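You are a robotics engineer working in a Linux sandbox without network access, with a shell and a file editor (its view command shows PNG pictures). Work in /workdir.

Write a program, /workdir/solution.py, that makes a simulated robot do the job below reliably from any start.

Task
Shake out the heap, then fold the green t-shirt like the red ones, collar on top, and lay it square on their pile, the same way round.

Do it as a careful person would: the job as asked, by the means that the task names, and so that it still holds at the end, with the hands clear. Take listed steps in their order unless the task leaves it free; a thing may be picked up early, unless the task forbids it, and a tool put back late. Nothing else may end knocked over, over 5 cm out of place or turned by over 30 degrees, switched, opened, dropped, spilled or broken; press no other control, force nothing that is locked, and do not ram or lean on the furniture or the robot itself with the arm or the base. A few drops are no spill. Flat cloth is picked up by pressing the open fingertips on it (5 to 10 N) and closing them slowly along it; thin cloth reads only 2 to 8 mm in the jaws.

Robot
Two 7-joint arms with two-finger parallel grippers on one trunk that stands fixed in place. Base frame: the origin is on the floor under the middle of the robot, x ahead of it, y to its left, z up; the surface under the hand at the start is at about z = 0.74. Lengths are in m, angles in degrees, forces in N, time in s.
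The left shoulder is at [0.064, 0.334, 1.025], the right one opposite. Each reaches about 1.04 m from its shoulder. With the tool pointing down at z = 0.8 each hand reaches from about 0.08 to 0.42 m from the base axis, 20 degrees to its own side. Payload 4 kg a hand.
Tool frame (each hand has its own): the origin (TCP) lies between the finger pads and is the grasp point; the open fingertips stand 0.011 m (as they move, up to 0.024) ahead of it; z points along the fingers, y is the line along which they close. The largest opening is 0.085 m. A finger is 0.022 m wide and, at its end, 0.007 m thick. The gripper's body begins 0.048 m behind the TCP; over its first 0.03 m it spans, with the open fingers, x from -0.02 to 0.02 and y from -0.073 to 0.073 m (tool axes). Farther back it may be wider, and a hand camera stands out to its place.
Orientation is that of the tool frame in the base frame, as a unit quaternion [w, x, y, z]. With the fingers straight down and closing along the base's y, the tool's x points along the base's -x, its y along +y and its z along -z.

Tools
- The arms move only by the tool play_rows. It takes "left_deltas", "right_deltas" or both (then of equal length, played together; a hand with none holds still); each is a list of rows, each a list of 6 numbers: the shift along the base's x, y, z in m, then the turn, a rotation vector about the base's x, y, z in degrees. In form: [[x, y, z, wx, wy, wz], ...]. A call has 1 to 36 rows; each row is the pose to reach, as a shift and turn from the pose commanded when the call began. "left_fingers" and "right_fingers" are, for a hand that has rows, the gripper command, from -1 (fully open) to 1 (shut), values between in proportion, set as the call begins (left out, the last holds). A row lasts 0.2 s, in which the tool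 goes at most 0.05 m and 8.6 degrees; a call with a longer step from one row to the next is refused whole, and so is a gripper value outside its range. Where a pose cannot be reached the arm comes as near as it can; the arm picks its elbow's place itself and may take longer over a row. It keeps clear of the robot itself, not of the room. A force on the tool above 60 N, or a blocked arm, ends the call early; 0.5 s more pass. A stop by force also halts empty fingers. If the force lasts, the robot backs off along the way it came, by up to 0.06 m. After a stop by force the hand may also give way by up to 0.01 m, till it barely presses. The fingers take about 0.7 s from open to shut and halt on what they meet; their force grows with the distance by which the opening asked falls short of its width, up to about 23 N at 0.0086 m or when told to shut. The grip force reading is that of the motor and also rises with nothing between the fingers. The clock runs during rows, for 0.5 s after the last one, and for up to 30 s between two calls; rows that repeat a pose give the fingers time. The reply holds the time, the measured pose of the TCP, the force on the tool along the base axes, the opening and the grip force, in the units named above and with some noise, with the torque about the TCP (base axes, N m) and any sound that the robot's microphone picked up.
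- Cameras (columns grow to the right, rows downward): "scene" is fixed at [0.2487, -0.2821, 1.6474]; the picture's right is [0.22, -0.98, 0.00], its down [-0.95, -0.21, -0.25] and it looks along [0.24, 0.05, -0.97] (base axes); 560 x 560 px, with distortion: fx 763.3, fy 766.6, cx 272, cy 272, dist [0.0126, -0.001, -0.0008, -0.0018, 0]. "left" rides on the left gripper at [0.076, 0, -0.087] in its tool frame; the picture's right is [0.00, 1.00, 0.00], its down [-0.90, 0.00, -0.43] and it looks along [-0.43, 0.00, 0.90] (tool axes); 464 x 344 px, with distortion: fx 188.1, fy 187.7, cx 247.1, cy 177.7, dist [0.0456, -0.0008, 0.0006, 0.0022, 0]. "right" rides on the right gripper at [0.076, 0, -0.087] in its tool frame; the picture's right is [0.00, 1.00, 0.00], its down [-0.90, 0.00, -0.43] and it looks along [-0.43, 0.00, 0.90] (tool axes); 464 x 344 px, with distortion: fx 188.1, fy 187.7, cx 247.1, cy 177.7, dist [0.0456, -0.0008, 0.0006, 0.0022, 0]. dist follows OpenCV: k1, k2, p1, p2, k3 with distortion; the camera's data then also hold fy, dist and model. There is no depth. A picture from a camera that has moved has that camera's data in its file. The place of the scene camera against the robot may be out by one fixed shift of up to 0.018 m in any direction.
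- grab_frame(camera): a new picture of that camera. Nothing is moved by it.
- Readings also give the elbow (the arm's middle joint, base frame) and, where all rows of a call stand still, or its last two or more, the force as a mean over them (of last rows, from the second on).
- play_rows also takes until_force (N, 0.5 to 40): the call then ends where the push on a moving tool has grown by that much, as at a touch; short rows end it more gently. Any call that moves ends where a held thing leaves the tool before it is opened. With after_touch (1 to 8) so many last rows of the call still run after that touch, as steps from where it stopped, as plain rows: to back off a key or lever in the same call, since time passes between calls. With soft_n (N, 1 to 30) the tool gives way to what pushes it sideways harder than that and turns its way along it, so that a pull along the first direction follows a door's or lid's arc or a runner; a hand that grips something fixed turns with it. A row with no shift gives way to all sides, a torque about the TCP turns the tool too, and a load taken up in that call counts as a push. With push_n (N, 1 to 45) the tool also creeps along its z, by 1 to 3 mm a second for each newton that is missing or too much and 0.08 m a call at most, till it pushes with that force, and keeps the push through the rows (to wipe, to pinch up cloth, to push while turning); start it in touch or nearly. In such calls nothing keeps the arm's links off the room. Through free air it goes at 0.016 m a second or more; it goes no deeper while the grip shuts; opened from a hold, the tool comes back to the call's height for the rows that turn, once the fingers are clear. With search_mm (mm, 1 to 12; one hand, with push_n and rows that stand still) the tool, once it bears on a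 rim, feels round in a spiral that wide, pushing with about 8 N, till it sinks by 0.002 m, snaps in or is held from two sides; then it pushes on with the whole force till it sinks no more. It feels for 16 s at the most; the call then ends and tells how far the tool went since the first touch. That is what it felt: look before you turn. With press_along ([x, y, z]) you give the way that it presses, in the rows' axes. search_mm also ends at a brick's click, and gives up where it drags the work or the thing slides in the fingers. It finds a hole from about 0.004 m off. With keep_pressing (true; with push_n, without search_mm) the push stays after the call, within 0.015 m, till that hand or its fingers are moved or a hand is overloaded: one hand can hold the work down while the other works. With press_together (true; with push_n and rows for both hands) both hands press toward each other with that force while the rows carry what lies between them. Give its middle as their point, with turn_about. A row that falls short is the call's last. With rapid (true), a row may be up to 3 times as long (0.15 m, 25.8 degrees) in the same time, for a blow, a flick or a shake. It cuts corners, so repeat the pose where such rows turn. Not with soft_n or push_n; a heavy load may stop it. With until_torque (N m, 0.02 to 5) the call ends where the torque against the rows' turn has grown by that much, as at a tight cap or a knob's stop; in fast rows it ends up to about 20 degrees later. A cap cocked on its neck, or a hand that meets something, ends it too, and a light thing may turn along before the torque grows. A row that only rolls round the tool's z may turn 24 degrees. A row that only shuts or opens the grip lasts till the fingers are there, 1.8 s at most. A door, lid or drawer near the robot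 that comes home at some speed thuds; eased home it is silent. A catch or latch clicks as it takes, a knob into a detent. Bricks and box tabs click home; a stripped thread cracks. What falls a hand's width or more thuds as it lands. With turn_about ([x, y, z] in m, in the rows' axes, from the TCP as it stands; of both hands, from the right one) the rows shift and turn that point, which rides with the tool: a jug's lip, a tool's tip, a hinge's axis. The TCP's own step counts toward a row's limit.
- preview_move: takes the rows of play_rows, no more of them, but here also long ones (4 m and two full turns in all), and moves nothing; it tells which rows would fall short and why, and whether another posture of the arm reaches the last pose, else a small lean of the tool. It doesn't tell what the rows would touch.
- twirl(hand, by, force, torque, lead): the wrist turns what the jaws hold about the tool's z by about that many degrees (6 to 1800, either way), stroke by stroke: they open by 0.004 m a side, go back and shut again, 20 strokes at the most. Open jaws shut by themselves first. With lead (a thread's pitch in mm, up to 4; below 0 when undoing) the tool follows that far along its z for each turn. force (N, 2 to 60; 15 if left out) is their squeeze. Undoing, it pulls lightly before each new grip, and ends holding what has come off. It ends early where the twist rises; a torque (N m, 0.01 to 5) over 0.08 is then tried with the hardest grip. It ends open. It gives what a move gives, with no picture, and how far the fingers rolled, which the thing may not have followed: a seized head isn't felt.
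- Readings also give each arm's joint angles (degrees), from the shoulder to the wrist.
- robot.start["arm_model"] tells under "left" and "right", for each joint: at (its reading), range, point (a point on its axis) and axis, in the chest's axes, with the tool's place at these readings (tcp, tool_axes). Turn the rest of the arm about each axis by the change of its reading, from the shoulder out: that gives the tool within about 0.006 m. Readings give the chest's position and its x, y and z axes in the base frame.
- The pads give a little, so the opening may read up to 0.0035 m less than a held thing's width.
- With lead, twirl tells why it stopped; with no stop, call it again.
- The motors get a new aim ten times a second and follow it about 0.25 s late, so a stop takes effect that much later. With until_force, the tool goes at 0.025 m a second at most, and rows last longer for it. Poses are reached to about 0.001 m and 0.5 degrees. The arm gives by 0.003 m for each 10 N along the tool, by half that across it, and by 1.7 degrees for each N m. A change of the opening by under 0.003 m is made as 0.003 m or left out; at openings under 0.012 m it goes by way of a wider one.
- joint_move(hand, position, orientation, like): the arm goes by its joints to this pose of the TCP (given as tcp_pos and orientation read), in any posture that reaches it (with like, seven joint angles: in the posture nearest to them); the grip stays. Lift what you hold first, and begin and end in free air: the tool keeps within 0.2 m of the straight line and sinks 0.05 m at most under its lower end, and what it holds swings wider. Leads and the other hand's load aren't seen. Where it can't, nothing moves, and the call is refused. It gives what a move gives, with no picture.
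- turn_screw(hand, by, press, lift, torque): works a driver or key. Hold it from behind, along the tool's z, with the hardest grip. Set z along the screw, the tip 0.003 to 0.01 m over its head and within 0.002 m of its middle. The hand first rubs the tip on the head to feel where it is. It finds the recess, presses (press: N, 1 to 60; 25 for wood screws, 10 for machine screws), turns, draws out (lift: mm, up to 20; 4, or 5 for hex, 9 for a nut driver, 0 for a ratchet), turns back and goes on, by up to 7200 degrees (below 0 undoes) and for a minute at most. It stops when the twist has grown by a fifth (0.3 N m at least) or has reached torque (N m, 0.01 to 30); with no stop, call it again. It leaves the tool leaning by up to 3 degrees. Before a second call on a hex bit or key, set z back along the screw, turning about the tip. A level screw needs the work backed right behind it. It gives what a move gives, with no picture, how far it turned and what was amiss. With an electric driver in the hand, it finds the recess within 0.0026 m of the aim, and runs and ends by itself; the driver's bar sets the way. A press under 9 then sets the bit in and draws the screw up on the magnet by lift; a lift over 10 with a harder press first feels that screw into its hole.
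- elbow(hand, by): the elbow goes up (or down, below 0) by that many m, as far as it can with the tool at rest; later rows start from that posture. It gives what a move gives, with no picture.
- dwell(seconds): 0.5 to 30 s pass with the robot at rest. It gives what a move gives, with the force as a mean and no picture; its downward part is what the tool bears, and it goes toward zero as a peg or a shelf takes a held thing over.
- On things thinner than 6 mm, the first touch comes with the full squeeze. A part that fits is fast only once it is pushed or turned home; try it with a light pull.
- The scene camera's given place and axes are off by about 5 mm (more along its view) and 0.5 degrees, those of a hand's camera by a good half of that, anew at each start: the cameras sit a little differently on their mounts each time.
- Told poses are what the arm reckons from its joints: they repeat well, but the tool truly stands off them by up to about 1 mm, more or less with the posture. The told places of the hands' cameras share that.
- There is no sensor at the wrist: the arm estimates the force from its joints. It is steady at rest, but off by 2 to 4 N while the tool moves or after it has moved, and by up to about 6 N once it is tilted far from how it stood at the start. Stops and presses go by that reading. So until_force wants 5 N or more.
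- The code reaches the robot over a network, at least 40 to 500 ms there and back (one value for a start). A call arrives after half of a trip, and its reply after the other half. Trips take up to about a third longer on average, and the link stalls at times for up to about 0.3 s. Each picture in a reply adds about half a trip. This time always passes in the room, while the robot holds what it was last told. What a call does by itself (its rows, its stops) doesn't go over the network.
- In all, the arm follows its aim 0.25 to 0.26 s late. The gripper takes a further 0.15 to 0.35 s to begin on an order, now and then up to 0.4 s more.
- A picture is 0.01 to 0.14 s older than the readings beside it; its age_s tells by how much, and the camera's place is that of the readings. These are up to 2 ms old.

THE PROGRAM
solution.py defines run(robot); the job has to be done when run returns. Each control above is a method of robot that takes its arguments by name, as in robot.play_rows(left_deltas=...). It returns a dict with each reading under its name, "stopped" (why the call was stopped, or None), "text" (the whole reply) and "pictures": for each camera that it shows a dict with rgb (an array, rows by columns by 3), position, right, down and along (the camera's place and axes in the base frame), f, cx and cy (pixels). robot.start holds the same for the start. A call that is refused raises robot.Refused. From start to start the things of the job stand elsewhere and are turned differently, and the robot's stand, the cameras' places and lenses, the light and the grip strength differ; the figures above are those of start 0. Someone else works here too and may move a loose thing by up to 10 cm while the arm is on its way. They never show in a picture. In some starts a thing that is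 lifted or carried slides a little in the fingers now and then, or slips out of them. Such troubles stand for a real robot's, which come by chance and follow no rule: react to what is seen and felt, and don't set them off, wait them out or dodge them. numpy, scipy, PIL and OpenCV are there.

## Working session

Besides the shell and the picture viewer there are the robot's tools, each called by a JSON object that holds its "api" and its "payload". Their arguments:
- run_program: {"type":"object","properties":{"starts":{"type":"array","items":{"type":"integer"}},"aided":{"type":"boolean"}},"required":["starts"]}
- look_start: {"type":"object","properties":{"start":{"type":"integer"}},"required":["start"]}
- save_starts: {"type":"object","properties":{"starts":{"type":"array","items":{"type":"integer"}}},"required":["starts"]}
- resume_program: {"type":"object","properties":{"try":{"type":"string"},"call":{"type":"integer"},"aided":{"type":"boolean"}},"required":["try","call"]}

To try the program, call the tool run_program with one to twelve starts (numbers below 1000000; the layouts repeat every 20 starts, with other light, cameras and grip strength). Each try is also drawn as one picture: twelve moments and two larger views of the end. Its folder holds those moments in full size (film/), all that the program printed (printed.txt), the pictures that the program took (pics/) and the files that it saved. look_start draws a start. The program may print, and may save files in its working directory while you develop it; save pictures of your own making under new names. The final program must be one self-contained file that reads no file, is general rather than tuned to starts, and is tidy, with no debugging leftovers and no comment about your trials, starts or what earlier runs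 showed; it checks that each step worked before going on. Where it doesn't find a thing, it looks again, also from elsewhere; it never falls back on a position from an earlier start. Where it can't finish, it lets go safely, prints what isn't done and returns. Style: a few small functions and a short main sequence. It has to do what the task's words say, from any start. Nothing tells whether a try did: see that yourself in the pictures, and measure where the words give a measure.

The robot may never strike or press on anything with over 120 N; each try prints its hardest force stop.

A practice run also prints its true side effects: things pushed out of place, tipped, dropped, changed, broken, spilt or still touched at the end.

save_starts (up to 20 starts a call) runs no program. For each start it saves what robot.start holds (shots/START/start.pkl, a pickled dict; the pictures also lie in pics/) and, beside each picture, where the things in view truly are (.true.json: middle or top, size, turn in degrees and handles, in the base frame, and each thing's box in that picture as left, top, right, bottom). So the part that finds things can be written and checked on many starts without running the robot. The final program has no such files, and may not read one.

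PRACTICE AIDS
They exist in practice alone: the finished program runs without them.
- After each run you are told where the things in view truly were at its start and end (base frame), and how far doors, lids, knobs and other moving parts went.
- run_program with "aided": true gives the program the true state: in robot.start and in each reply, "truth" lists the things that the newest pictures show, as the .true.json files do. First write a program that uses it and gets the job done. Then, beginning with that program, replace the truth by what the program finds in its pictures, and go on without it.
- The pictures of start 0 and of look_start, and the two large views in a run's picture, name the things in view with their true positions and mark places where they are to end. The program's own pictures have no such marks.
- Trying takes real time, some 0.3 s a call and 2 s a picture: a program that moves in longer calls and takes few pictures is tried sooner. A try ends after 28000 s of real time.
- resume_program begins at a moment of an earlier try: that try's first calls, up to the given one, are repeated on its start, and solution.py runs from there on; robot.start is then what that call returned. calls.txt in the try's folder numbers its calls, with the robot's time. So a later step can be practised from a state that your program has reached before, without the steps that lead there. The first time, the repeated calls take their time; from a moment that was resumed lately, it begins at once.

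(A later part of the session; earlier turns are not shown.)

```bash
cd /workdir/src; ls -la; cat a_base.py
```

```text
total 84
drwxr-xr-x 2 agent agent 4096 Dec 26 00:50 .
drwxr-xr-x 8 agent agent 4096 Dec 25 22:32 ..
-rw-r--r-- 1 agent agent 7077 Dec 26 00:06 a_base.py
-rw-r--r-- 1 agent agent 9864 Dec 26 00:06 b_see.py
-rw-r--r-- 1 agent agent  580 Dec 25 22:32 build.py
-rw-r--r-- 1 agent agent 7640 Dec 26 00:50 c_act.py
-rw-r--r-- 1 agent agent 5150 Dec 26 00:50 d_exp.py
-rw-r--r-- 1 agent agent 7620 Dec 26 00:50 old_c_act_013.py
-rw-r--r-- 1 agent agent 5373 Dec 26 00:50 old_d_exp_013.py
-rw-r--r-- 1 agent agent 4471 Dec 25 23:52 p_phantom.py
-rw-r--r-- 1 agent agent 7846 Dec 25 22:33 p_prev.py
-rw-r--r-- 1 agent agent 2214 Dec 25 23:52 z_dbg.py
"""Shake out the green t-shirt, fold it like the red ones and lay it on their pile."""
from contextlib import suppress

import cv2
import numpy as np
from scipy import ndimage
from scipy.spatial import cKDTree
from scipy.spatial.transform import Rotation

# The robot.
HANDS = ("left", "right")
SHOULDER = {"left": np.array([0.064, 0.334, 1.025]), "right": np.array([0.064, -0.334, 1.025])}
UPPER_ARM, FOREARM, HAND = 0.421, 0.314, 0.334
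FINGERTIP = np.array([0, 0, 0.024])
CAMERA = np.array([0.076, 0, -0.087])
DOWN = Rotation.from_quat([0, 1, 0, 0])
REACH = 0.925

# The table, and the grid on which it is seen from above.
TABLE = 0.74
CELL = 0.002
GRID = np.stack(np.meshgrid(1.1 - CELL * np.arange(500), 0.4 - CELL * np.arange(800), indexing="ij"), -1)


class Mishap(Exception):
    """A step did not come out as it should."""


# ---------------------------------------------------------------- geometry

def unit(angle):
    return np.array([np.cos(np.radians(angle)), np.sin(np.radians(angle))])


def heading(v):
    return float(np.degrees(np.arctan2(v[1], v[0])))


def wrap(angle, period=360):
    return (angle + period / 2) % period - period / 2


def length(v):
    return np.linalg.norm(v, axis=-1)


def toward(p, q, by):
    return p + by * (q - p) / length(q - p)


class Frame:
    """Axes on the table: along a heading, and to the left of it."""

    def __init__(self, origin, head):
        self.origin, self.head = np.array(origin, float), head

    def axes(self):
        return np.array([unit(self.head), unit(self.head + 90)])

    def place(self, q):
        return self.origin + np.asarray(q) @ self.axes()

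    def local(self, p):
        return (np.asarray(p) - self.origin) @ self.axes().T


# ---------------------------------------------------------------- the arms
# A pose is [x, y, height over the table] of the fingertips, the hand's yaw, and its lean along x and y.

def rotation(q):
    return (Rotation.from_rotvec([q[5], -q[4], 0], degrees=True)
            * Rotation.from_euler("z", q[3], degrees=True) * DOWN)


def bearing(hand, xy):
    return heading(xy - SHOULDER[hand][:2])


def least_lean(hand, xy, height, way):
    """The least lean of the hand toward a heading with which the arm reaches a place."""
    lean = np.radians(np.arange(0, 76))
    axis = np.c_[np.outer(np.sin(lean), unit(way)), -np.cos(lean)]
    wrist = np.r_[xy, TABLE + height] - SHOULDER[hand] - HAND * axis
    far = length(wrist)
    bend = np.arccos(np.clip((far ** 2 + FOREARM ** 2 - UPPER_ARM ** 2) / (2 * far * FOREARM), -1, 1))
    flex = np.arctan2(wrist[:, 2], length(wrist[:, :2])) - bend + np.pi / 2 - lean
    return float(np.argmin(np.maximum(far - 0.678, 0) + np.maximum(flex - np.radians(100), 0)))


def pose(hand, xy, height, yaw=None, lean=0, way=None):
    """A pose within the arm's reach; left to itself the hand leans outward with its camera on top."""
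    out = bearing(hand, np.asarray(xy))
    way = out if way is None else way
    yaw = way + 180 if yaw is None else np.clip(yaw, out + 15, out + 330)
    return np.r_[xy, height, yaw, max(lean, least_lean(hand, xy, height, way)) * unit(way)]


def command(gap):
    return 1 - 2 * gap / 0.085


class Arms:
    """The robot's controls in terms of poses."""

    def __init__(self, robot):
        self.robot, self.state = robot, robot.start

    def tool(self, hand):
        w, x, y, z = self.state[hand + "_orientation"]
        return np.array(self.state[hand + "_tcp_pos"]), Rotation.from_quat([x, y, z, w])

    def pose(self, hand):
        tcp, turn = self.tool(hand)
        tip, axis = tcp + turn.apply(FINGERTIP) - [0, 0, TABLE], turn.apply([0, 0, 1])
        lean = np.degrees(np.arccos(np.clip(-axis[2], -1, 1))) * unit(heading(axis))
        spin = Rotation.from_rotvec([-lean[1], lean[0], 0], degrees=True) * turn
        middle = bearing(hand, tip[:2]) + 172
        return np.r_[tip, middle + wrap(heading(spin.apply([-1, 0, 0])) - middle), lean]

    def gap(self, hand):
        return self.state[hand + "_finger_gap"]

    def play(self, **orders):
        self.state = self.robot.play_rows(**orders)
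        return self.state["stopped"]

    def rows(self, hand, poses):
        tcp, turn = self.tool(hand)
        return [np.r_[q[:3] + [0, 0, TABLE] - rotation(q).apply(FINGERTIP) - tcp,
                      (rotation(q) * turn.inv()).as_rotvec(degrees=True)].tolist() for q in poses]

    def move(self, ways, speed=1.0, gap=None):
        """Take the hands together through their lists of poses. A speed of 1 is the fastest plain one."""
        legs = {h: np.array([self.pose(h), *way]) for h, way in ways.items()}
        steps = [np.diff(q, axis=0) for q in legs.values()]
        cost = np.max([np.maximum(length(d[:, :3]) / 0.045, length(d[:, 3:]) / 8) for d in steps], 0) + 1e-6
        clock = np.r_[0, np.cumsum(np.ceil(cost / speed))]
        ticks = np.arange(1, clock[-1] + 1)
        path = {h: np.array([np.interp(ticks, clock, c) for c in q.T]).T for h, q in legs.items()}
        extra = {} if gap is None else {h + "_fingers": command(gap) for h in ways}
        for i in range(0, len(ticks), 36):
            rows = {h + "_deltas": self.rows(h, q[i:i + 36]) for h, q in path.items()}
            stopped = self.play(**rows, **extra, rapid=bool(speed > 1))
            miss = max(length(self.pose(h)[:3] - q[i:i + 36][-1, :3]) for h, q in path.items())
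            if stopped or miss > 0.012: note("  move", list(ways), "speed", speed, "miss %.3f" % miss, stopped, [self.state[h + "_joint angles"] for h in ways], "")  #dbg
            if speed > 1 and (stopped or miss > 0.012):
                return self.move({h: way[-1:] for h, way in ways.items()})
            if stopped or miss > 0.04:
                raise Mishap(stopped or "an arm fell short")

    def park(self, poses):
        """Go to poses high over the table, and there set right any arm whose elbow or wrist has strayed."""
        self.move({h: [q] for h, q in poses.items()}, 2.2)
        for hand, q in poses.items():
            joints, out = np.array(self.state[hand + "_joint angles"]), bearing(hand, q[:2])
            like = ([-out, 10, 0, 90, 0, 80, out + 180 - q[3]] if hand == "left"
                    else [out - 25, 20, -30, 60, 15, 100, q[3] - out - 190])
            if joints[5] < 0 or abs(joints[2] - like[2]) > 30:
                with suppress(self.robot.Refused):
                    self.state = self.robot.joint_move(hand=hand, like=np.round(like).tolist(),
                                                       position=self.state[hand + "_tcp_pos"],
                                                       orientation=self.state[hand + "_orientation"])
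                note("  reset", hand, joints, self.state[hand + "_joint angles"])  #dbg

    def fingers(self, hands, gap, rows=1, **orders):
        self.play(**{h + "_deltas": [[0] * 6] * rows for h in hands},
                  **{h + "_fingers": command(gap) for h in hands}, **orders)

    def picture(self, hand):
        return self.robot.grab_frame(camera=hand)["pictures"][hand]
```

```bash
cd /workdir/src; cat b_see.py
```

```text
# ---------------------------------------------------------------- seeing

def project(pic, points):
    q = (points - pic["position"]) @ np.array([pic["right"], pic["down"], pic["along"]]).T
    x, y = (np.clip(q[..., k] / np.maximum(q[..., 2], 1e-3), -3, 3) for k in (0, 1))
    k1, k2, p1, p2, _ = pic["dist"]
    r2 = x * x + y * y
    gain = 1 + k1 * r2 + k2 * r2 * r2
    return (pic["cx"] + pic["f"] * (x * gain + 2 * p1 * x * y + p2 * (r2 + 2 * x * x)),
            pic["cy"] + pic["fy"] * (y * gain + p1 * (r2 + 2 * y * y) + 2 * p2 * x * y))


def plan_view(arms, hand, height):
    """A hand camera's picture laid on the grid, and how steeply it sees each cell (0: not at all)."""
    pic = arms.picture(hand)
    tcp, turn = arms.tool(hand)
    finger_row = project(pic, tcp + turn.apply([0.013, 0, 0.026]))[1]
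    coarse = GRID[2::5, 2::5]
    cells = np.dstack([coarse, np.full(coarse.shape[:2], TABLE + height)])
    rays = pic["position"] - cells
    u, v, steep = (cv2.resize(c.astype(np.float32), None, fx=5, fy=5)
                   for c in (*project(pic, cells), rays[..., 2] / length(rays)))
    seen = (u > 1) & (u < pic["rgb"].shape[1] - 2) & (v > 1) & (v < finger_row)
    return cv2.remap(pic["rgb"], u, v, cv2.INTER_LINEAR) * seen[..., None], steep * seen


def channels(rgb):
    return cv2.GaussianBlur(rgb.astype(np.float32), (0, 0), 0.8).transpose(2, 0, 1)


def is_green(rgb):
    r, g, b = channels(rgb)
    return (g > 1.1 * r + 3) & (g > 0.95 * b)


def is_red(rgb):
    r, g, b = channels(rgb)
    return (r > 1.6 * g + 3) & (b > 0.85 * g)


def grow(mask, cells):
    disc = cv2.getStructuringElement(cv2.MORPH_ELLIPSE, (2 * abs(cells) + 1,) * 2)
    return (cv2.dilate if cells > 0 else cv2.erode)(mask.astype(np.uint8), disc) > 0


def patches(mask):
    """The connected patches of a mask with their holes filled, the largest first."""
    clean = grow(grow(mask, -1), 1)
    rings = cv2.findContours(grow(grow(clean, 2), -2).astype(np.uint8), cv2.RETR_EXTERNAL, cv2.CHAIN_APPROX_NONE)[0]
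    return [cv2.fillPoly(np.zeros(mask.shape, np.uint8), [ring], 1) > 0
            for ring in sorted(rings, key=cv2.contourArea, reverse=True) if cv2.contourArea(ring) > 250]


def viewpoint(hand, xy, height, yaw=None):
    """A pose from which the hand's camera has a place in the middle of its free view."""
    q, shoulder = pose(hand, xy, height, yaw), SHOULDER[hand][:2]
    for _ in range(6):
        eye, ray = rotation(q).apply([CAMERA - FINGERTIP, [-0.11, 0, 1]])
        spot = q[:2] + (xy - q[:2] - eye[:2] + ray[:2] * (height + eye[2]) / ray[2]) / 2
        q = pose(hand, toward(shoulder, spot, max(length(spot - shoulder), 0.38)), height, yaw)
    return q


def rest(hand):
    return pose(hand, [0.36, 0.12], 0.3, 130) if hand == "left" else pose(hand, [0.42, -0.55], 0.3, 150)


def outline(mask):
    """Border points of a patch, with their outward normals."""
    ring = max(cv2.findContours(mask.astype(np.uint8), cv2.RETR_EXTERNAL, cv2.CHAIN_APPROX_NONE)[0], key=len)[:, 0]
    p = ndimage.gaussian_filter1d(GRID[ring[:, 1], ring[:, 0]], 1.5, axis=0, mode="wrap")
    t = np.roll(p, -3, 0) - np.roll(p, 3, 0)
    normal = np.c_[t[:, 1], -t[:, 0]] / (length(t)[:, None] + 1e-9)
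    return p + normal * CELL / 2, normal


# One half of the flat shirt, as (down from the collar, out from the middle).
NECK, SEAM, SLEEVE, CUFF, ARMPIT, HEM = np.array(
    [(0.015, 0), (0.043, 0.139), (0.106, 0.254), (0.192, 0.207), (0.178, 0.158), (0.418, 0.155)])
HALF = np.array([NECK, (0.011, 0.03), (0, 0.054), (0.012, 0.062), SEAM, SLEEVE, CUFF, ARMPIT, HEM, (HEM[0], 0)])


def pattern():
    """Points a centimetre apart round the flat shirt, with their outward normals."""
    ring = np.r_[HALF, HALF[-2::-1] * [1, -1]]
    run = np.r_[0, np.cumsum(length(np.diff(ring, axis=0)))]
    s = np.linspace(0, run[-1], int(run[-1] / 0.01), endpoint=False)
    before, points, after = (np.array([np.interp((s + d) % run[-1], run, c) for c in ring.T]).T
                             for d in (-0.005, 0, 0.005))
    t = after - before
    return points, np.c_[-t[:, 1], t[:, 0]] / length(t)[:, None]


PATTERN, NORMALS = pattern()


class Shirt(Frame):
    """The flat shirt's pattern drawn onto a patch's border: from the collar toward the hem."""

    def __init__(self, origin, head, border, body):
        super().__init__(origin, head)
        for reach in (0.025, 0.02, 0.015, 0.012, 0.01, 0.01):
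            p, n, middle = self.place(PATTERN), NORMALS @ self.axes(), self.place([0.2, 0])
            off, k = border.query(np.c_[p, 0.02 * n])
            arm, weight = p - middle, np.exp(-(off / reach) ** 2)
            slope = np.c_[n, arm[:, 0] * n[:, 1] - arm[:, 1] * n[:, 0]]
            error = ((border.data[k, :2] - p) * n).sum(1)
            step = np.linalg.solve(slope.T * weight @ slope + np.diag([0.1, 0.1, 0.003]), slope.T @ (weight * error))
            self.head += np.degrees(step[2])
            self.origin = middle + step[:2] - 0.2 * unit(self.head)
        off, _ = border.query(np.c_[self.place(PATTERN), 0.02 * NORMALS @ self.axes()])
        self.match = np.exp(-(off / 0.016) ** 2)
        self.outside = np.mean([cv2.pointPolygonTest(PATTERN.astype(np.float32), tuple(q), False) < 0
                                for q in self.local(body)])

    def flat_at(self, q, radius=0.05):
        """How well the border follows the pattern round one of its points, from 0 to 1."""
        return float(self.match[length(PATTERN - q) < radius].mean())


def fit_shirt(mask):
    p, n = outline(mask)
    border = cKDTree(np.c_[p, 0.02 * n])
    corner, votes = p.mean(0) - 0.5, []
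    for head in range(0, 360, 5):
        axes = Frame([0, 0], head).axes()
        i, j = np.nonzero(n[::3] @ (NORMALS @ axes).T > 0.95)
        origins = p[::3][i] - PATTERN[j] @ axes - corner
        count = ndimage.gaussian_filter(np.histogram2d(*origins.T, 125, [[0, 1], [0, 1]])[0], 1)
        peak = np.array(np.unravel_index(count.argmax(), count.shape))
        votes.append((count.max(), head, corner + (peak + 0.5) / 125))
    votes.sort(key=lambda v: -v[0])
    fits = [Shirt(origin, head, border, GRID[mask][::20]) for _, head, origin in votes[:24]]
    return max(fits, key=lambda s: s.match.mean() - 0.5 * s.outside)


def survey(arms, xy, height=0.003):
    """Look at the green shirt from above until all of it has been seen; gives its patch and the picture."""
    search = [(0.55, -0.25), (0.55, -0.8), (0.75, -0.5), (0.35, -0.5), (0.5, 0.0)]
    rgb, steep = np.zeros(GRID.shape[:2] + (3,), np.uint8), np.zeros(GRID.shape[:2])
    for _ in range(6):
        arms.park({"left": rest("left"), "right": viewpoint("right", np.array(xy), 0.44, 180)})
        new_rgb, new_steep = plan_view(arms, "right", height)
        rgb[new_steep > steep] = new_rgb[new_steep > steep]
        steep = np.maximum(steep, new_steep)
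        found = patches(is_green(rgb))
        show(arms, rgb, "survey")  #dbg
        if found:
            cut = found[0] & grow(steep == 0, 4)
            if not cut.any():
                return found[0], rgb
            edge = GRID[cut]
            xy = (edge[np.argmax(length(edge - xy))] + xy) / 2
        elif search:
            xy = search.pop(0)
    raise Mishap("the green shirt is not in sight")


def sharpest_corner(mask, rgb, avoid=()):
    """The corner that stands out most. The pale print counts as cloth, lest it notch the border."""
    r, _, b = channels(rgb)
    mask = patches(mask | (grow(mask, 8) & (b > 0.8 * r) & (r > 0)))[0]
    p, _ = outline(mask)
    blunt = cKDTree(GRID[mask]).query_ball_point(p, 0.025, return_length=True) - 600 * length(p - GRID[mask].mean(0))
    for spot in avoid:
        blunt += 500 * (length(p - spot) < 0.09)
    return p[np.argmin(blunt)]


def print_shows(shirt, mask, rgb):
    chest = (np.abs(shirt.local(GRID) - [0.17, 0]) < [0.07, 0.06]).all(-1)
    light = rgb.sum(-1, dtype=float)
    return (chest & mask & (light > 1.5 * np.median(light[mask]))).sum() > 100


def within(mask, corner, inset):
    """A spot a little inside a corner of a patch, and the heading that leads in."""
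    cloth = GRID[mask]
    inside = cloth[length(cloth - corner) < 0.05].mean(0)
    return toward(corner, inside, inset), heading(inside - corner)


def farthest(mask, way, near=None, radius=0.08):
    cloth = GRID[mask]
    if near is not None:
        off = length(cloth - near)
        cloth = cloth[off < max(radius, off.min() + 0.02)]
    return cloth[np.argmax(cloth @ unit(way))]


def box(mask, head):
    """The frame in the middle of the box round a patch, turned about like a heading, and its size."""
    _, _, angle = cv2.minAreaRect((GRID[mask] * 1000).astype(np.float32))
    frame = Frame([0, 0], head + wrap(angle - head, 90))
    low, high = np.percentile(frame.local(GRID[mask]), [0.5, 99.5], axis=0)
    return Frame(frame.place((low + high) / 2), frame.head), high - low + 0.003


PILE_HEIGHT = 0.04


def find_pile(arms, xy=(0.47, 0.0)):
    """The frame of the pile's top shirt, headed toward its collar."""
    search = [(0.55, 0.15), (0.55, -0.15), (0.35, 0.0), (0.7, 0.0)]
    for _ in range(7):
        arms.park({"left": viewpoint("left", np.array(xy), 0.42, 170)})
        rgb, steep = plan_view(arms, "left", PILE_HEIGHT)
        show(arms, rgb, "pile")  #dbg
        found = [m for m in patches(is_red(rgb)) if m.sum() * CELL ** 2 > 0.012]
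        if not found:
            xy = search.pop(0) if search else xy
            continue
        mask = min(found, key=lambda m: length(GRID[m].mean(0) - xy))
        pile, size = box(mask, 10)
        note("pile", pile.origin, pile.head, size)  #dbg
        if length(pile.origin - xy) < 0.06 and not (mask & grow(steep == 0, 4)).any():
            return Frame(pile.place([0.007, 0]), pile.head)
        xy = pile.origin
    raise Mishap("the pile is not in sight")
```

```bash
cd /workdir/src; cat c_act.py; cat d_exp.py; cat z_dbg.py; cat build.py
```

```text
# ---------------------------------------------------------------- handling cloth

def pinch_pose(hand, xy, pleat, height=0.0):
    """The pose that pinches up a pleat along about that heading with both fingertips on the cloth."""
    out = bearing(hand, xy)
    if least_lean(hand, xy, height + 0.05, out) <= 2:
        return pose(hand, xy, height, out + 172 + wrap(pleat - out - 172, 180))
    way = min(np.arange(out - 40, out + 41, 5),
              key=lambda w: abs(wrap(w - pleat, 180)) + 1.5 * least_lean(hand, xy, height, w))
    return pose(hand, xy, height, way=way)


def raised(q, by):
    return q + [0, 0, by, 0, 0, 0]


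def above(hand, q, by=0.1):
    return pose(hand, q[:2], q[2] + by, q[3], length(q[4:]), heading(q[4:]) if length(q[4:]) > 3 else None)


def pinch(arms, poses, gap=0.036):
    """Press the open fingertips on the cloth and close them along it."""
    poses = {h: raised(q, 0.007 + 0.011 * np.sin(np.radians(length(q[4:])))) for h, q in poses.items()}
    mark(*[q[:2] for q in poses.values()])  #dbg
    arms.move({h: [above(h, q, 0.09)] for h, q in poses.items()}, 2.2, gap)
    arms.move({h: [q] for h, q in poses.items()}, 0.8)
    press = dict(push_n=7, press_along=[0, 0, -1])
    arms.fingers(poses, gap, 3, **press)
    say(arms, "pressed")  #dbg
    arms.fingers(poses, 0, **press)
    say(arms, "shut")  #dbg
    check_hold(arms, poses)


def check_hold(arms, hands):
    if any(arms.gap(h) < 0.001 for h in hands):
        raise Mishap("the cloth is not in the fingers")


def let_go(arms, hands, gap=0.04):
    arms.fingers(hands, gap)
    arms.move({h: [above(h, arms.pose(h), 0.08)] for h in hands})


def shake(arms, hands):
    rows = [[0, 0, -dip, 0, 0, 0] for dip in (0.06, 0.06, 0, 0) * 2]
    arms.play(**{h + "_deltas": rows for h in hands}, rapid=True)
    check_hold(arms, hands)


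def held_line(arms):
    """The frame midway between the hands, with the left hand on its left, and their distance."""
    left, right = (arms.pose(h)[:2] for h in HANDS)
    return Frame((left + right) / 2, wrap(heading(right - left) + 90)), length(right - left)


def carry(arms, stops, span, speed=1.0):
    """Take the line held by both hands through stops given as (middle, heading, height)."""
    line, _ = held_line(arms)
    ways = {}
    for hand, side in zip(HANDS, (0.5, -0.5)):
        yaw = arms.pose(hand)[3] - line.head
        ways[hand] = [pose(hand, Frame(xy, head).place([0, side * span]), height, yaw + head)
                      for xy, head, height in stops]
    arms.move(ways, speed)
    check_hold(arms, HANDS)


def hang(arms, xy, head, height, span):
    """Lift what both hands hold, bring it over a place and shake it out."""
    line, _ = held_line(arms)
    carry(arms, [(line.origin, line.head, 0.1),
                 ((line.origin + xy) / 2, (line.head + head) / 2, 0.8 * height), (xy, head, height)], span)
    shake(arms, HANDS)


# ---------------------------------------------------------------- opening the heap

LANE = Frame([0.52, -0.26], -95)
BOARD = Frame([0.33, -0.44], 10)
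HEM_GRIP = HEM - 0.02


def in_reach(xy):
    return length(xy - SHOULDER["left"][:2]) < REACH


def shake_wide(arms, grips):
    """Shake the shirt out between two grips and trail it down; gives where they were put down."""
    pinch(arms, {h: pinch_pose(h, *grip, 0.003) for h, grip in grips.items()})
    span = min(held_line(arms)[1], 0.47)
    y = -0.275 - span / 2
    hang(arms, np.array([0.45, y]), -4, 0.43, span)
    carry(arms, [([x, y], -4, height) for x, height in np.linspace([0.3, 0.33], [0.64, 0.015], 3)], span)
    ends = [arms.pose(h)[:2] for h in HANDS]
    let_go(arms, HANDS)
    return ends


def draw_out(arms, mask, corner):
    """Shake the shirt from one corner, trail it down, and go on with its loose end in the other hand."""
    pinch(arms, {"right": pinch_pose("right", *within(mask, corner, 0.016), 0.004)})
    q = arms.pose("right")
    arms.move({"right": [above("right", q, 0.18), pose("right", LANE.origin, 0.57, q[3])]})
    shake(arms, ["right"])
    arms.move({"right": [pose("right", LANE.place([s, 0]), height, q[3])
                         for s, height in ((0.03, 0.5), (0.32, 0.25), (0.61, 0.02))]})
    check_hold(arms, ["right"])
    arms.move({"left": [viewpoint("left", LANE.place([0.17, 0]), 0.33)]}, 2.2)
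    rgb, _ = plan_view(arms, "left", 0.008)
    show(arms, rgb, "strip")  #dbg
    for mask in patches(is_green(rgb))[:1]:
        grip = within(mask, farthest(mask, LANE.head + 180), 0.018)
        note("strip", length(grip[0] - arms.pose("right")[:2]))  #dbg
        if in_reach(grip[0]):
            return shake_wide(arms, {"left": grip})
    raise Mishap("the shirt's loose end is out of reach")


def wider_grips(mask, ends):
    """The corner that hung lowest between two grips, paired with the one farther from it; left hand first."""
    low = farthest(mask, heading(ends[0] - ends[1]) + 90)
    keep, other = sorted(ends, key=lambda p: -length(p - low))
    corners = [low, farthest(mask, heading(keep - low), keep, 0.06)]
    return [within(mask, p, 0.018) for p in (corners if keep is ends[1] else corners[::-1])]


def hem_grips(shirt, mask):
    """Spots inside the hem's corners, the left hand's first."""
    cloth = GRID[grow(mask, -6)]
    spots = [cloth[np.argmin(length(cloth - shirt.place(HEM_GRIP * [1, side])))] for side in (1, -1)]
    return sorted(spots, key=lambda p: p @ unit(-80))


def spread(arms, shirt, spots):
    """Hang the shirt from its hem and trail it down along the board, the hem toward the robot."""
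    pinch(arms, {h: pinch_pose(h, p, shirt.head + 90, 0.002) for h, p in zip(HANDS, spots)})
    span = held_line(arms)[1]
    hang(arms, BOARD.place([0.2, 0]), BOARD.head, 0.48, span)
    carry(arms, [(BOARD.place([s, 0]), BOARD.head, height)
                 for s, height in np.linspace([0.47, 0.41], [0.025, 0.008], 4)], span)
    say(arms, "laid")  #dbg
    let_go(arms, HANDS)


def lay_flat(arms):
    """Work the shirt open until it lies flat and face up on the board; gives its frame and patch."""
    ends, spreads = [], 0
    for _ in range(16):
        mask, rgb = survey(arms, BOARD.place([0.2, 0]))
        shirt = fit_shirt(mask)
        collar = shirt.flat_at(NECK, 0.09)
        hem = min(shirt.flat_at(HEM * [1, side], 0.14) for side in (1, -1)) * (shirt.match.mean() > 0.33)
        face_up = print_shows(shirt, mask, rgb)
        draw(shirt); note("fit m%.2f o%.2f a%.3f top %.2f hem %.2f up %d spreads %d" % (shirt.match.mean(), shirt.outside, mask.sum() * CELL ** 2, collar, hem, face_up, spreads), shirt.origin, round(shirt.head))  #dbg
        if spreads and collar > 0.7 and hem > 0.6 and (face_up or V["any"]):
            return shirt, mask
        if arms.state["time"] > V["limit"]: raise SystemError("out of time")  #dbg
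        try:
            if spreads and not face_up and not V["any"]:
                ends, spreads = draw_out(arms, mask, farthest(mask, BOARD.head + 60)), 0
            elif (hem > 0.45 or spreads) and spreads < 3 and in_reach(hem_grips(shirt, mask)[0]):
                spread(arms, shirt, hem_grips(shirt, mask))
                ends, spreads = [], spreads + 1
            elif ends and in_reach(wider_grips(mask, ends)[0][0]):
                ends = shake_wide(arms, dict(zip(HANDS, wider_grips(mask, ends))))
            else:
                ends, spreads = draw_out(arms, mask, sharpest_corner(mask, rgb)), 0
        except Mishap as mishap:
            note("MISHAP", mishap); say(arms, "mishap")  #dbg
            let_go(arms, HANDS)
            ends, spreads = [], 0
    raise Mishap("the shirt would not lie flat")


# ---------------------------------------------------------------- folding

WIDTH, LENGTH, SPACING = 0.186, 0.226, 0.13


def stroke(arms, inward, flap, end):
    """Lift what is held until the flap beyond it hangs, and lay it back so that the flap goes under."""
    height, ways = flap + 0.025, {}
    for hand, (xy, extra) in end.items():
        q = arms.pose(hand)
        lean = (length(q[4:]), heading(q[4:])) if length(q[4:]) > 3 else ()
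        ways[hand] = [pose(hand, xy + inward * s, z, q[3], *lean)
                      for s, z in ((0.35 * height, 0.5 * height), (1.15 * height, height), (1.15 * height, height), (0, 0.008 + extra))]
    arms.move({h: w[:2] for h, w in ways.items()}); say(arms, "up"); arms.picture("scene"); arms.picture("right")
    arms.move({h: w[3:] for h, w in ways.items()}, 0.7); say(arms, "down")
    let_go(arms, list(end), 0.03)


def pair(frame, d, height):
    """Both hands side by side across a folded strip, leaning so as to keep clear of each other."""
    left, right = frame.place([d, SPACING / 2]), frame.place([d, -SPACING / 2])
    poses = {"left": pose("left", left, height, frame.head + 90, 12, frame.head - 90),
             "right": pose("right", right, height, frame.head + 90)}
    if length(poses["left"][4:]) < 24:
        poses["right"][4:] += (24 - length(poses["left"][4:])) * unit(frame.head + 90)
    return poses


def carry_pair(arms, stops, speed=1.0):
    poses = [pair(*stop) for stop in stops]
    arms.move({h: [q[h] for q in poses] for h in HANDS}, speed)
    check_hold(arms, HANDS)


def run(robot):
    try: job(robot)
    except Mishap as e: note("MISHAP end", e)


def track(shirt, mask):
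    p, n = outline(mask)
    return Shirt(shirt.origin, shirt.head, cKDTree(np.c_[p, 0.02 * n]), GRID[mask][::20])


def profile(shirt, mask):
    q = shirt.local(GRID[mask])
    for side in (1, -1):
        note("edge", side, np.array([(side * q[abs(q[:, 0] - d) < 0.01, 1]).max(initial=0) for d in np.arange(0.05, 0.41, 0.05)]))


def job(robot):
    arms = Arms(robot); setup(robot)
    V.update(mode=LAYOUT_K % 3, direct=(LAYOUT_K // 3) % 2, limit=200, any=1)
    note(V)
    pile = find_pile(arms); say(arms, "pile")
    try: shirt, mask = lay_flat(arms)
    except SystemError: return
    where = BOARD.place([0.2, 0])
    W = WIDTH / 2
    for side in (1, -1):
        inward = unit(shirt.head - 90 * side)
        q = shirt.local(GRID[mask]) * [1, side]
        flap = q[:, 1].max() - W
        at = lambda d, a: shirt.place([d, side * a])
        if V["mode"] < 2:
            a = W - 0.012
            left = pose("left", at(0.397, a), 0.002, lean=40, way=shirt.head + 90)
            right = pinch_pose("right", at(0.045, a), shirt.head + 90) if V["mode"] == 0 else pinch_pose("right", at(0.06, W), shirt.head)
            pinch(arms, {"left": left, "right": right}, 0.032)
            stroke(arms, inward, flap, {"left": (at(0.397, a + 0.005), 0.007), "right": (at(0.045, a + 0.005) if V["mode"] == 0 else at(0.06, W - 0.008), 0)})
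            mask, _ = survey(arms, where); shirt = track(shirt, mask); draw(shirt); profile(shirt, mask)
        else:
            for d, w in ((0.10, flap), (0.385, 0.07)):
                pinch(arms, {"right": pinch_pose("right", at(d, W), shirt.head)}, 0.032)
                stroke(arms, inward, w, {"right": (at(d, W - 0.008), 0)})
                mask, _ = survey(arms, where); shirt = track(shirt, mask); draw(shirt); profile(shirt, mask)
    strip, size = box(mask, BOARD.head); note("strip", strip.origin, strip.head, size)
    arms.picture("scene")
    d = size[0] / 2 - LENGTH
    pinch(arms, pair(strip, d, 0.004), 0.036)
    L = LENGTH - 0.018
    carry_pair(arms, [(strip, d, 0.12), (strip, d, L + 0.09)])
    say(arms, "hung"); arms.picture("left"); arms.picture("right"); truth(1)
    goal, top = (pile, PILE_HEIGHT) if V["direct"] else (Frame([0.47, -0.42], 10), 0)
    carry_pair(arms, [(goal, 0.15, L + 0.09)]); arms.picture("scene")
    carry_pair(arms, [(goal, 0.15, top + L + 0.01), (goal, -0.1145 + 0.016, top + 0.016)], 0.7)
    say(arms, "laid"); arms.picture("right"); arms.picture("left")
    let_go(arms, HANDS, 0.035)
    if not V["direct"]:
        mask, _ = survey(arms, goal.origin, 0.01); arms.picture("scene")
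        bundle, size = box(mask, goal.head); note("bundle", bundle.origin, bundle.head, size)
        d = size[0] / 2 - 0.06
        pinch(arms, pair(bundle, d, 0.01), 0.036)
        L = size[0] - 0.078
        carry_pair(arms, [(bundle, d - 0.05, 0.1), (bundle, -0.1, L + 0.09)])
        say(arms, "hung"); arms.picture("left"); arms.picture("right"); truth(1)
        carry_pair(arms, [(pile, -0.13, L + 0.09)])
        carry_pair(arms, [(pile, -0.13, PILE_HEIGHT + L + 0.005), (pile, 0.1145 - 0.06, PILE_HEIGHT + 0.016)], 0.7)
        say(arms, "laid"); arms.picture("right"); arms.picture("left")
        arms.fingers(HANDS, 0, 3, push_n=4, press_along=[0, 0, -1])
        let_go(arms, HANDS, 0.045)
    arms.park({"left": viewpoint("left", pile.origin, 0.3, 170), "right": rest("right")})
    show(arms, plan_view(arms, "left", 0.05)[0], "end"); arms.picture("scene"); say(arms, "end")

import time as _time
_LOG, _D, V = [], {"k": 0, "t0": _time.time()}, {}
np.set_printoptions(precision=3, suppress=True)
_LAYOUTS = LAYOUT_TABLE
def note(*a):
    _LOG.append(" ".join(map(str, a))); open("log.txt", "w").write("\n".join(_LOG) + "\n")
def setup(robot):
    global LAYOUT, LAYOUT_K
    p = np.r_[robot.start["left_tcp_pos"], robot.start["right_tcp_pos"]]
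    LAYOUT = int(np.argmin(length(np.array(_LAYOUTS) - p))); LAYOUT_K = ORDER.index(LAYOUT) if LAYOUT in ORDER else LAYOUT
    note("layout", LAYOUT, LAYOUT_K)
def _picture(self, hand):
    r = self.robot.grab_frame(camera=hand); _D["truth"] = r.get("truth") or _D.get("truth")
    return r["pictures"][hand]
Arms.picture = _picture
def truth(log=0):
    for t in _D.get("truth") or []:
        if t["name"].startswith("green"):
            if log: note("   truth", t["own_corners"], t["neck"], t["lies_open"], t["top_z"], t["corners"])
            return t
def _pix(p): return int(round((0.4 - p[1]) / CELL)), int(round((1.1 - p[0]) / CELL))
def show(arms, rgb, tag):
    _D["k"] += 1; _D["im"] = im = rgb[..., ::-1].copy(); _D["name"] = "v%02d_%s.png" % (_D["k"], tag)
    cv2.imwrite("raw%02d_%s.png" % (_D["k"], tag), im)
    note("view", _D["name"], "t=%.1f" % arms.state["time"])
    g = truth(1)
    if g:
        for q, col in zip(g["own_corners"] + [g["neck"]], [(255, 0, 0)] * 2 + [(0, 255, 255)] * 2 + [(255, 0, 255)]): cv2.circle(im, _pix(q), 3, col, 1)
    cv2.imwrite(_D["name"], im)
def mark(*pts):
    if "im" not in _D: return
    for p in pts: cv2.drawMarker(_D["im"], _pix(p), (0, 0, 255), cv2.MARKER_CROSS, 7)
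    cv2.imwrite(_D["name"], _D["im"])
def draw(shirt):
    for q, w in zip(shirt.place(PATTERN), shirt.match): _D["im"][_pix(q)[1] % 500, _pix(q)[0] % 800] = (255, 255, 255) if w > 0.5 else (0, 0, 255)
    cv2.imwrite(_D["name"], _D["im"])
def say(arms, tag):
    l = arms.state
    note(tag, "t=%.1f real=%.0f" % (l["time"], _time.time() - _D["t0"]), *["| %s %s gap %.4f F %s" % (h[0], np.r_[arms.pose(h)[:3].round(3), arms.pose(h)[3:].round(0)].tolist(), l[h + "_finger_gap"], l[h + "_force"]) for h in HANDS], *([np.round(l[h + "_joint angles"]).astype(int).tolist() for h in HANDS] if V.get("joints") else []))
import sys,pickle,re
# build.py final|dev order files...
mode=sys.argv[1]; src=''.join(open('/workdir/src/'+f).read() for f in sys.argv[3:])
if mode=='final':
    src=''.join(l for l in src.splitlines(True) if '#dbg' not in l)
else:
    T=[]
    for i in range(20):
        s=pickle.load(open(f'/workdir/shots/{i}/start.pkl','rb')); T.append(list(s['left_tcp_pos'])+list(s['right_tcp_pos']))
    src+='\nORDER = [%s]\n'%sys.argv[2]+open('/workdir/src/z_dbg.py').read().replace('LAYOUT_TABLE',repr(T))
open('/workdir/solution.py','w').write(src); compile(src,'solution.py','exec')
```

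```bash
cd /workdir; cat /tmp/t2.py; ls dev; cat dev/fake2.py | head -120; cat dev/tv.py
```

```text
import sys; sys.path.insert(0,'/workdir/dev')
from fake2 import *
G=(50,110,70); n=int(sys.argv[1]); up=len(sys.argv)>2
S={'k':'heap','f':0}
def rect(F,a,b,w): return F.place([(a,w),(b,w),(b,-w),(a,-w)])
def script(g,f,st):
    F=g['Frame']; B=g['BOARD']; B=F(B.place([.418,0]),B.head+180); P=g['PATTERN']; out=[(rect(F([.46,-.0],10),-.11,.1,.09),(170,50,70))]; k=S['k']
    if st[0]=='draw_out': return out+[(g['LANE'].place([(.15,0),(.3,.06),(.61,0),(.3,-.06)]),G)]
    if k=='heap': out+=[(rect(F([.5,-.4],0),-.1,.1,.1),G)]
    if k=='T': out+=[(np.array([(.67,-.26),(.63,-.73),(.45,-.6),(.35,-.36)] if not up else [(.67,-.26),(.63,-.73),(.35,-.62),(.45,-.4)]),G)]
    if k=='hem': T=F([.75,-.5],175); out+=[(T.place(P[P[:,0]>.1]),G)]
    if k=='flat':
        Q=P.copy(); n=S['f']*(2 if g['V'].get('mode',0)<2 else 1); Q[:,1]=Q[:,1].clip(-.19,.19)
        for i,(side,top) in enumerate(((1,1),(1,0),(-1,1),(-1,0))):
            if n>i: w=(side*Q[:,1]>.093)&((Q[:,0]<.25) if top else True); Q[w,1]=side*.093
        out+=[(B.place(Q),G),(rect(B,.12,.2,.03),(230,230,220))]
    if k=='bundle': out+=[(rect(F([.47,-.42],10),-.11,.11,.093),G)]
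    return out
g,f=start(script,n)
def hook(name,new):
    o=g[name]
    def w(*a,**k):
        r=o(*a,**k); S['k']=new() if callable(new) else new; return r
    g[name]=w
def fold(): S['f']+=1; return 'flat'
hook('shake_wide',lambda:'T' if S['k']=='heap' else 'hem'); hook('spread','flat'); hook('stroke',fold); hook('carry_pair','bundle')
om=f.play_rows
def pr(**k):
    r=om(**k)
    if f.q['right'][1]<3 or min(f.q['left'][5],f.q['right'][5])<8 or min(f.q['left'][3],f.q['right'][3])<40: print('odd',f.q['left'].round(0),f.q['right'].round(0),np.round(r['left_tcp_pos'],2),np.round(r['right_tcp_pos'],2))
    return r
f.play_rows=pr
g['run'](f); print('dry ok',f.s['time'])
e1.py
e2.py
e3.py
e4.py
fake.py
fake2.py
feat.py
fit.py
kin.py
lib.py
mid.py
mont.py
t2.py
tfit.py
tpile.py
tv.py
vis.py
"""Kinematic stand-in with scripted plan views: catches coding and reach errors only."""
import pickle,sys,json,numpy as np,os,cv2,inspect
sys.path.insert(0,'/workdir/dev'); os.makedirs('/tmp/dry',exist_ok=True); os.chdir('/tmp/dry')
import kin
from scipy.spatial.transform import Rotation as Rot
class Fake:
    class Refused(Exception): pass
    def __init__(s,n=0):
        s.start=pickle.load(open(f'/workdir/shots/{n}/start.pkl','rb')); s.s=dict(s.start); s.q={h:np.array(s.s[h+'_joint angles']) for h in ('left','right')}; s.truth=None; s.rel=0
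    def play_rows(s,**kw):
        s.s=dict(s.s); s.s['stopped']=None
        for h in ('left','right'):
            rows=kw.get(h+'_deltas')
            if rows is None: continue
            rows=np.array(rows,float); assert 1<=len(rows)<=36; n=len(rows)
            d=np.diff(np.vstack([np.zeros(6),rows]),axis=0); k=3 if kw.get('rapid') else 1
            assert np.linalg.norm(d[:,:3],axis=1).max()<=0.05*k,np.linalg.norm(d[:,:3],axis=1).max()
            Rs=Rot.from_rotvec(np.vstack([np.zeros(3),rows[:,3:]]),degrees=True); assert np.degrees((Rs[1:]*Rs[:-1].inv()).magnitude()).max()<=8.6*k
            w,x,y,z=s.s[h+'_orientation']; R0=Rot.from_quat([x,y,z,w]); p0=np.array(s.s[h+'_tcp_pos']); worst=0
            for i,r in enumerate(rows):
                s.q[h][2]*=0.9; s.q[h],e=kin.ik(h,p0+r[:3],Rs[i+1]*R0,s.q[h],25); worst=max(worst,e)
            if worst>0.002: print('IK',h,'%.3f end %.3f'%(worst,e),(p0+rows[-1,:3]).round(2),s.q[h].round(0),[f.function for f in inspect.stack()[2:6]])
            q=(Rs[-1]*R0).as_quat(); s.s[h+'_orientation']=[q[3],*q[:3]]; s.s[h+'_tcp_pos']=list(p0+rows[-1,:3]); s.s[h+'_joint angles']=s.q[h].round(0).tolist()
            if h+'_fingers' in kw: s.s[h+'_finger_gap']=max(0.004,(1-kw[h+'_fingers'])*0.0425)
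            if kw.get('push_n'): s.s[h+'_force']=[0,0,7.]
        A,B=(kin.fk(h,s.q[h],True) for h in ('left','right'))
        seg=lambda F:np.vstack([np.linspace(a,b,12) for a,b in ((F[2][1],F[2][3]),(F[2][3],F[2][5]),(F[2][5],F[0]))])
        D=np.linalg.norm(seg(A)[:,None]-seg(B),axis=2)
        if D[:30].min()<0.13 or D[:,:30].min()<0.13: print('near arms %.2f'%D.min(),A[0].round(2),B[0].round(2),[f.function for f in inspect.stack()[2:6]])
        s.s['time']+=0.55+0.2*n; return s.s
    def joint_move(s,hand,position,orientation,like):
        w,x,y,z=orientation; s.q[hand],e=kin.ik(hand,np.array(position),Rot.from_quat([x,y,z,w]),like); s.s=dict(s.s); s.s[hand+'_joint angles']=s.q[hand].round(0).tolist(); return s.s
    def grab_frame(s,camera):
        r=dict(s.s); P=dict(s.start['pictures'])
        if camera!='scene':
            w,x,y,z=s.s[camera+'_orientation']; R=Rot.from_quat([x,y,z,w]); p=dict(P[camera])
            p.update(position=np.array(s.s[camera+'_tcp_pos'])+R.apply([.076,0,-.087]),right=R.apply([0,1,0]),down=R.apply([-.902,0,-.431]),along=R.apply([-.431,0,.902])); P[camera]=p
        r['pictures']=P; r['truth']=s.truth; return r
def start(script,n=0):
    """script(g,caller,count)-> list of (polygon,rgb)"""
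    g={}; exec(open('/workdir/solution.py').read(),g); f=Fake(n); real=g['plan_view']; count={}
    def fake_view(arms,hand,height):
        _,steep=real(arms,hand,height); st=[x.function for x in inspect.stack()[1:5]]; who=st[0]
        im=np.full(steep.shape+(3,),(210,170,110),np.uint8)
        for poly,col in script(g,f,st): cv2.fillPoly(im,[np.array([[(0.4-p[1])/.002,(1.1-p[0])/.002] for p in poly]).round().astype(np.int32)],col)
        return im*(steep>0)[...,None],steep
    g['plan_view']=fake_view
    return g,f
import sys,cv2,numpy as np,glob,os,re
# tv.py scale run starts(comma) [filters]; keeps the last of consecutive survey pictures
sc=float(sys.argv[1]); rows=[]; E=lambda k,v:int(os.environ.get(k,v))
for n in sys.argv[3].split(','):
    d='/workdir/runs/%s_start%s'%(sys.argv[2],n); fs=sorted(glob.glob(d+'/v[0-9]*.png'))
    L=[l for l in open(d+'/log.txt') if not l.startswith('   truth') and not l.startswith('  move')]
    drop={a.split()[1] for a,b in zip(L,L[1:]) if a.startswith('view') and b.startswith('view') and a.split()[1][4:]==b.split()[1][4:]}
    fs=[f for f in fs if os.path.basename(f) not in drop and (len(sys.argv)<5 or any(k in os.path.basename(f) for k in sys.argv[4:]))]
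    fs=fs[E('FROM',0):E('TO',99)]; ims=[]
    for f in fs:
        m=cv2.imread(f)[E('R0',120):E('R1',430),E('C0',285):E('C1',605)]; m=cv2.resize(m,None,fx=sc,fy=sc,interpolation=cv2.INTER_AREA if sc<1 else cv2.INTER_CUBIC)
        cv2.putText(m,n+' '+os.path.basename(f)[:-4],(3,14),0,0.45,(255,0,0),1); ims.append(m)
    if ims: rows.append(ims)
cols=E('COLS',0)
if cols:
    a=sum(rows,[]); rows=[a[i:i+cols] for i in range(0,len(a),cols)]
n=max(map(len,rows)); cv2.imwrite('/tmp/a.png',np.vstack([np.hstack(r+[np.zeros_like(r[0])]*(n-len(r))) for r in rows]))
```

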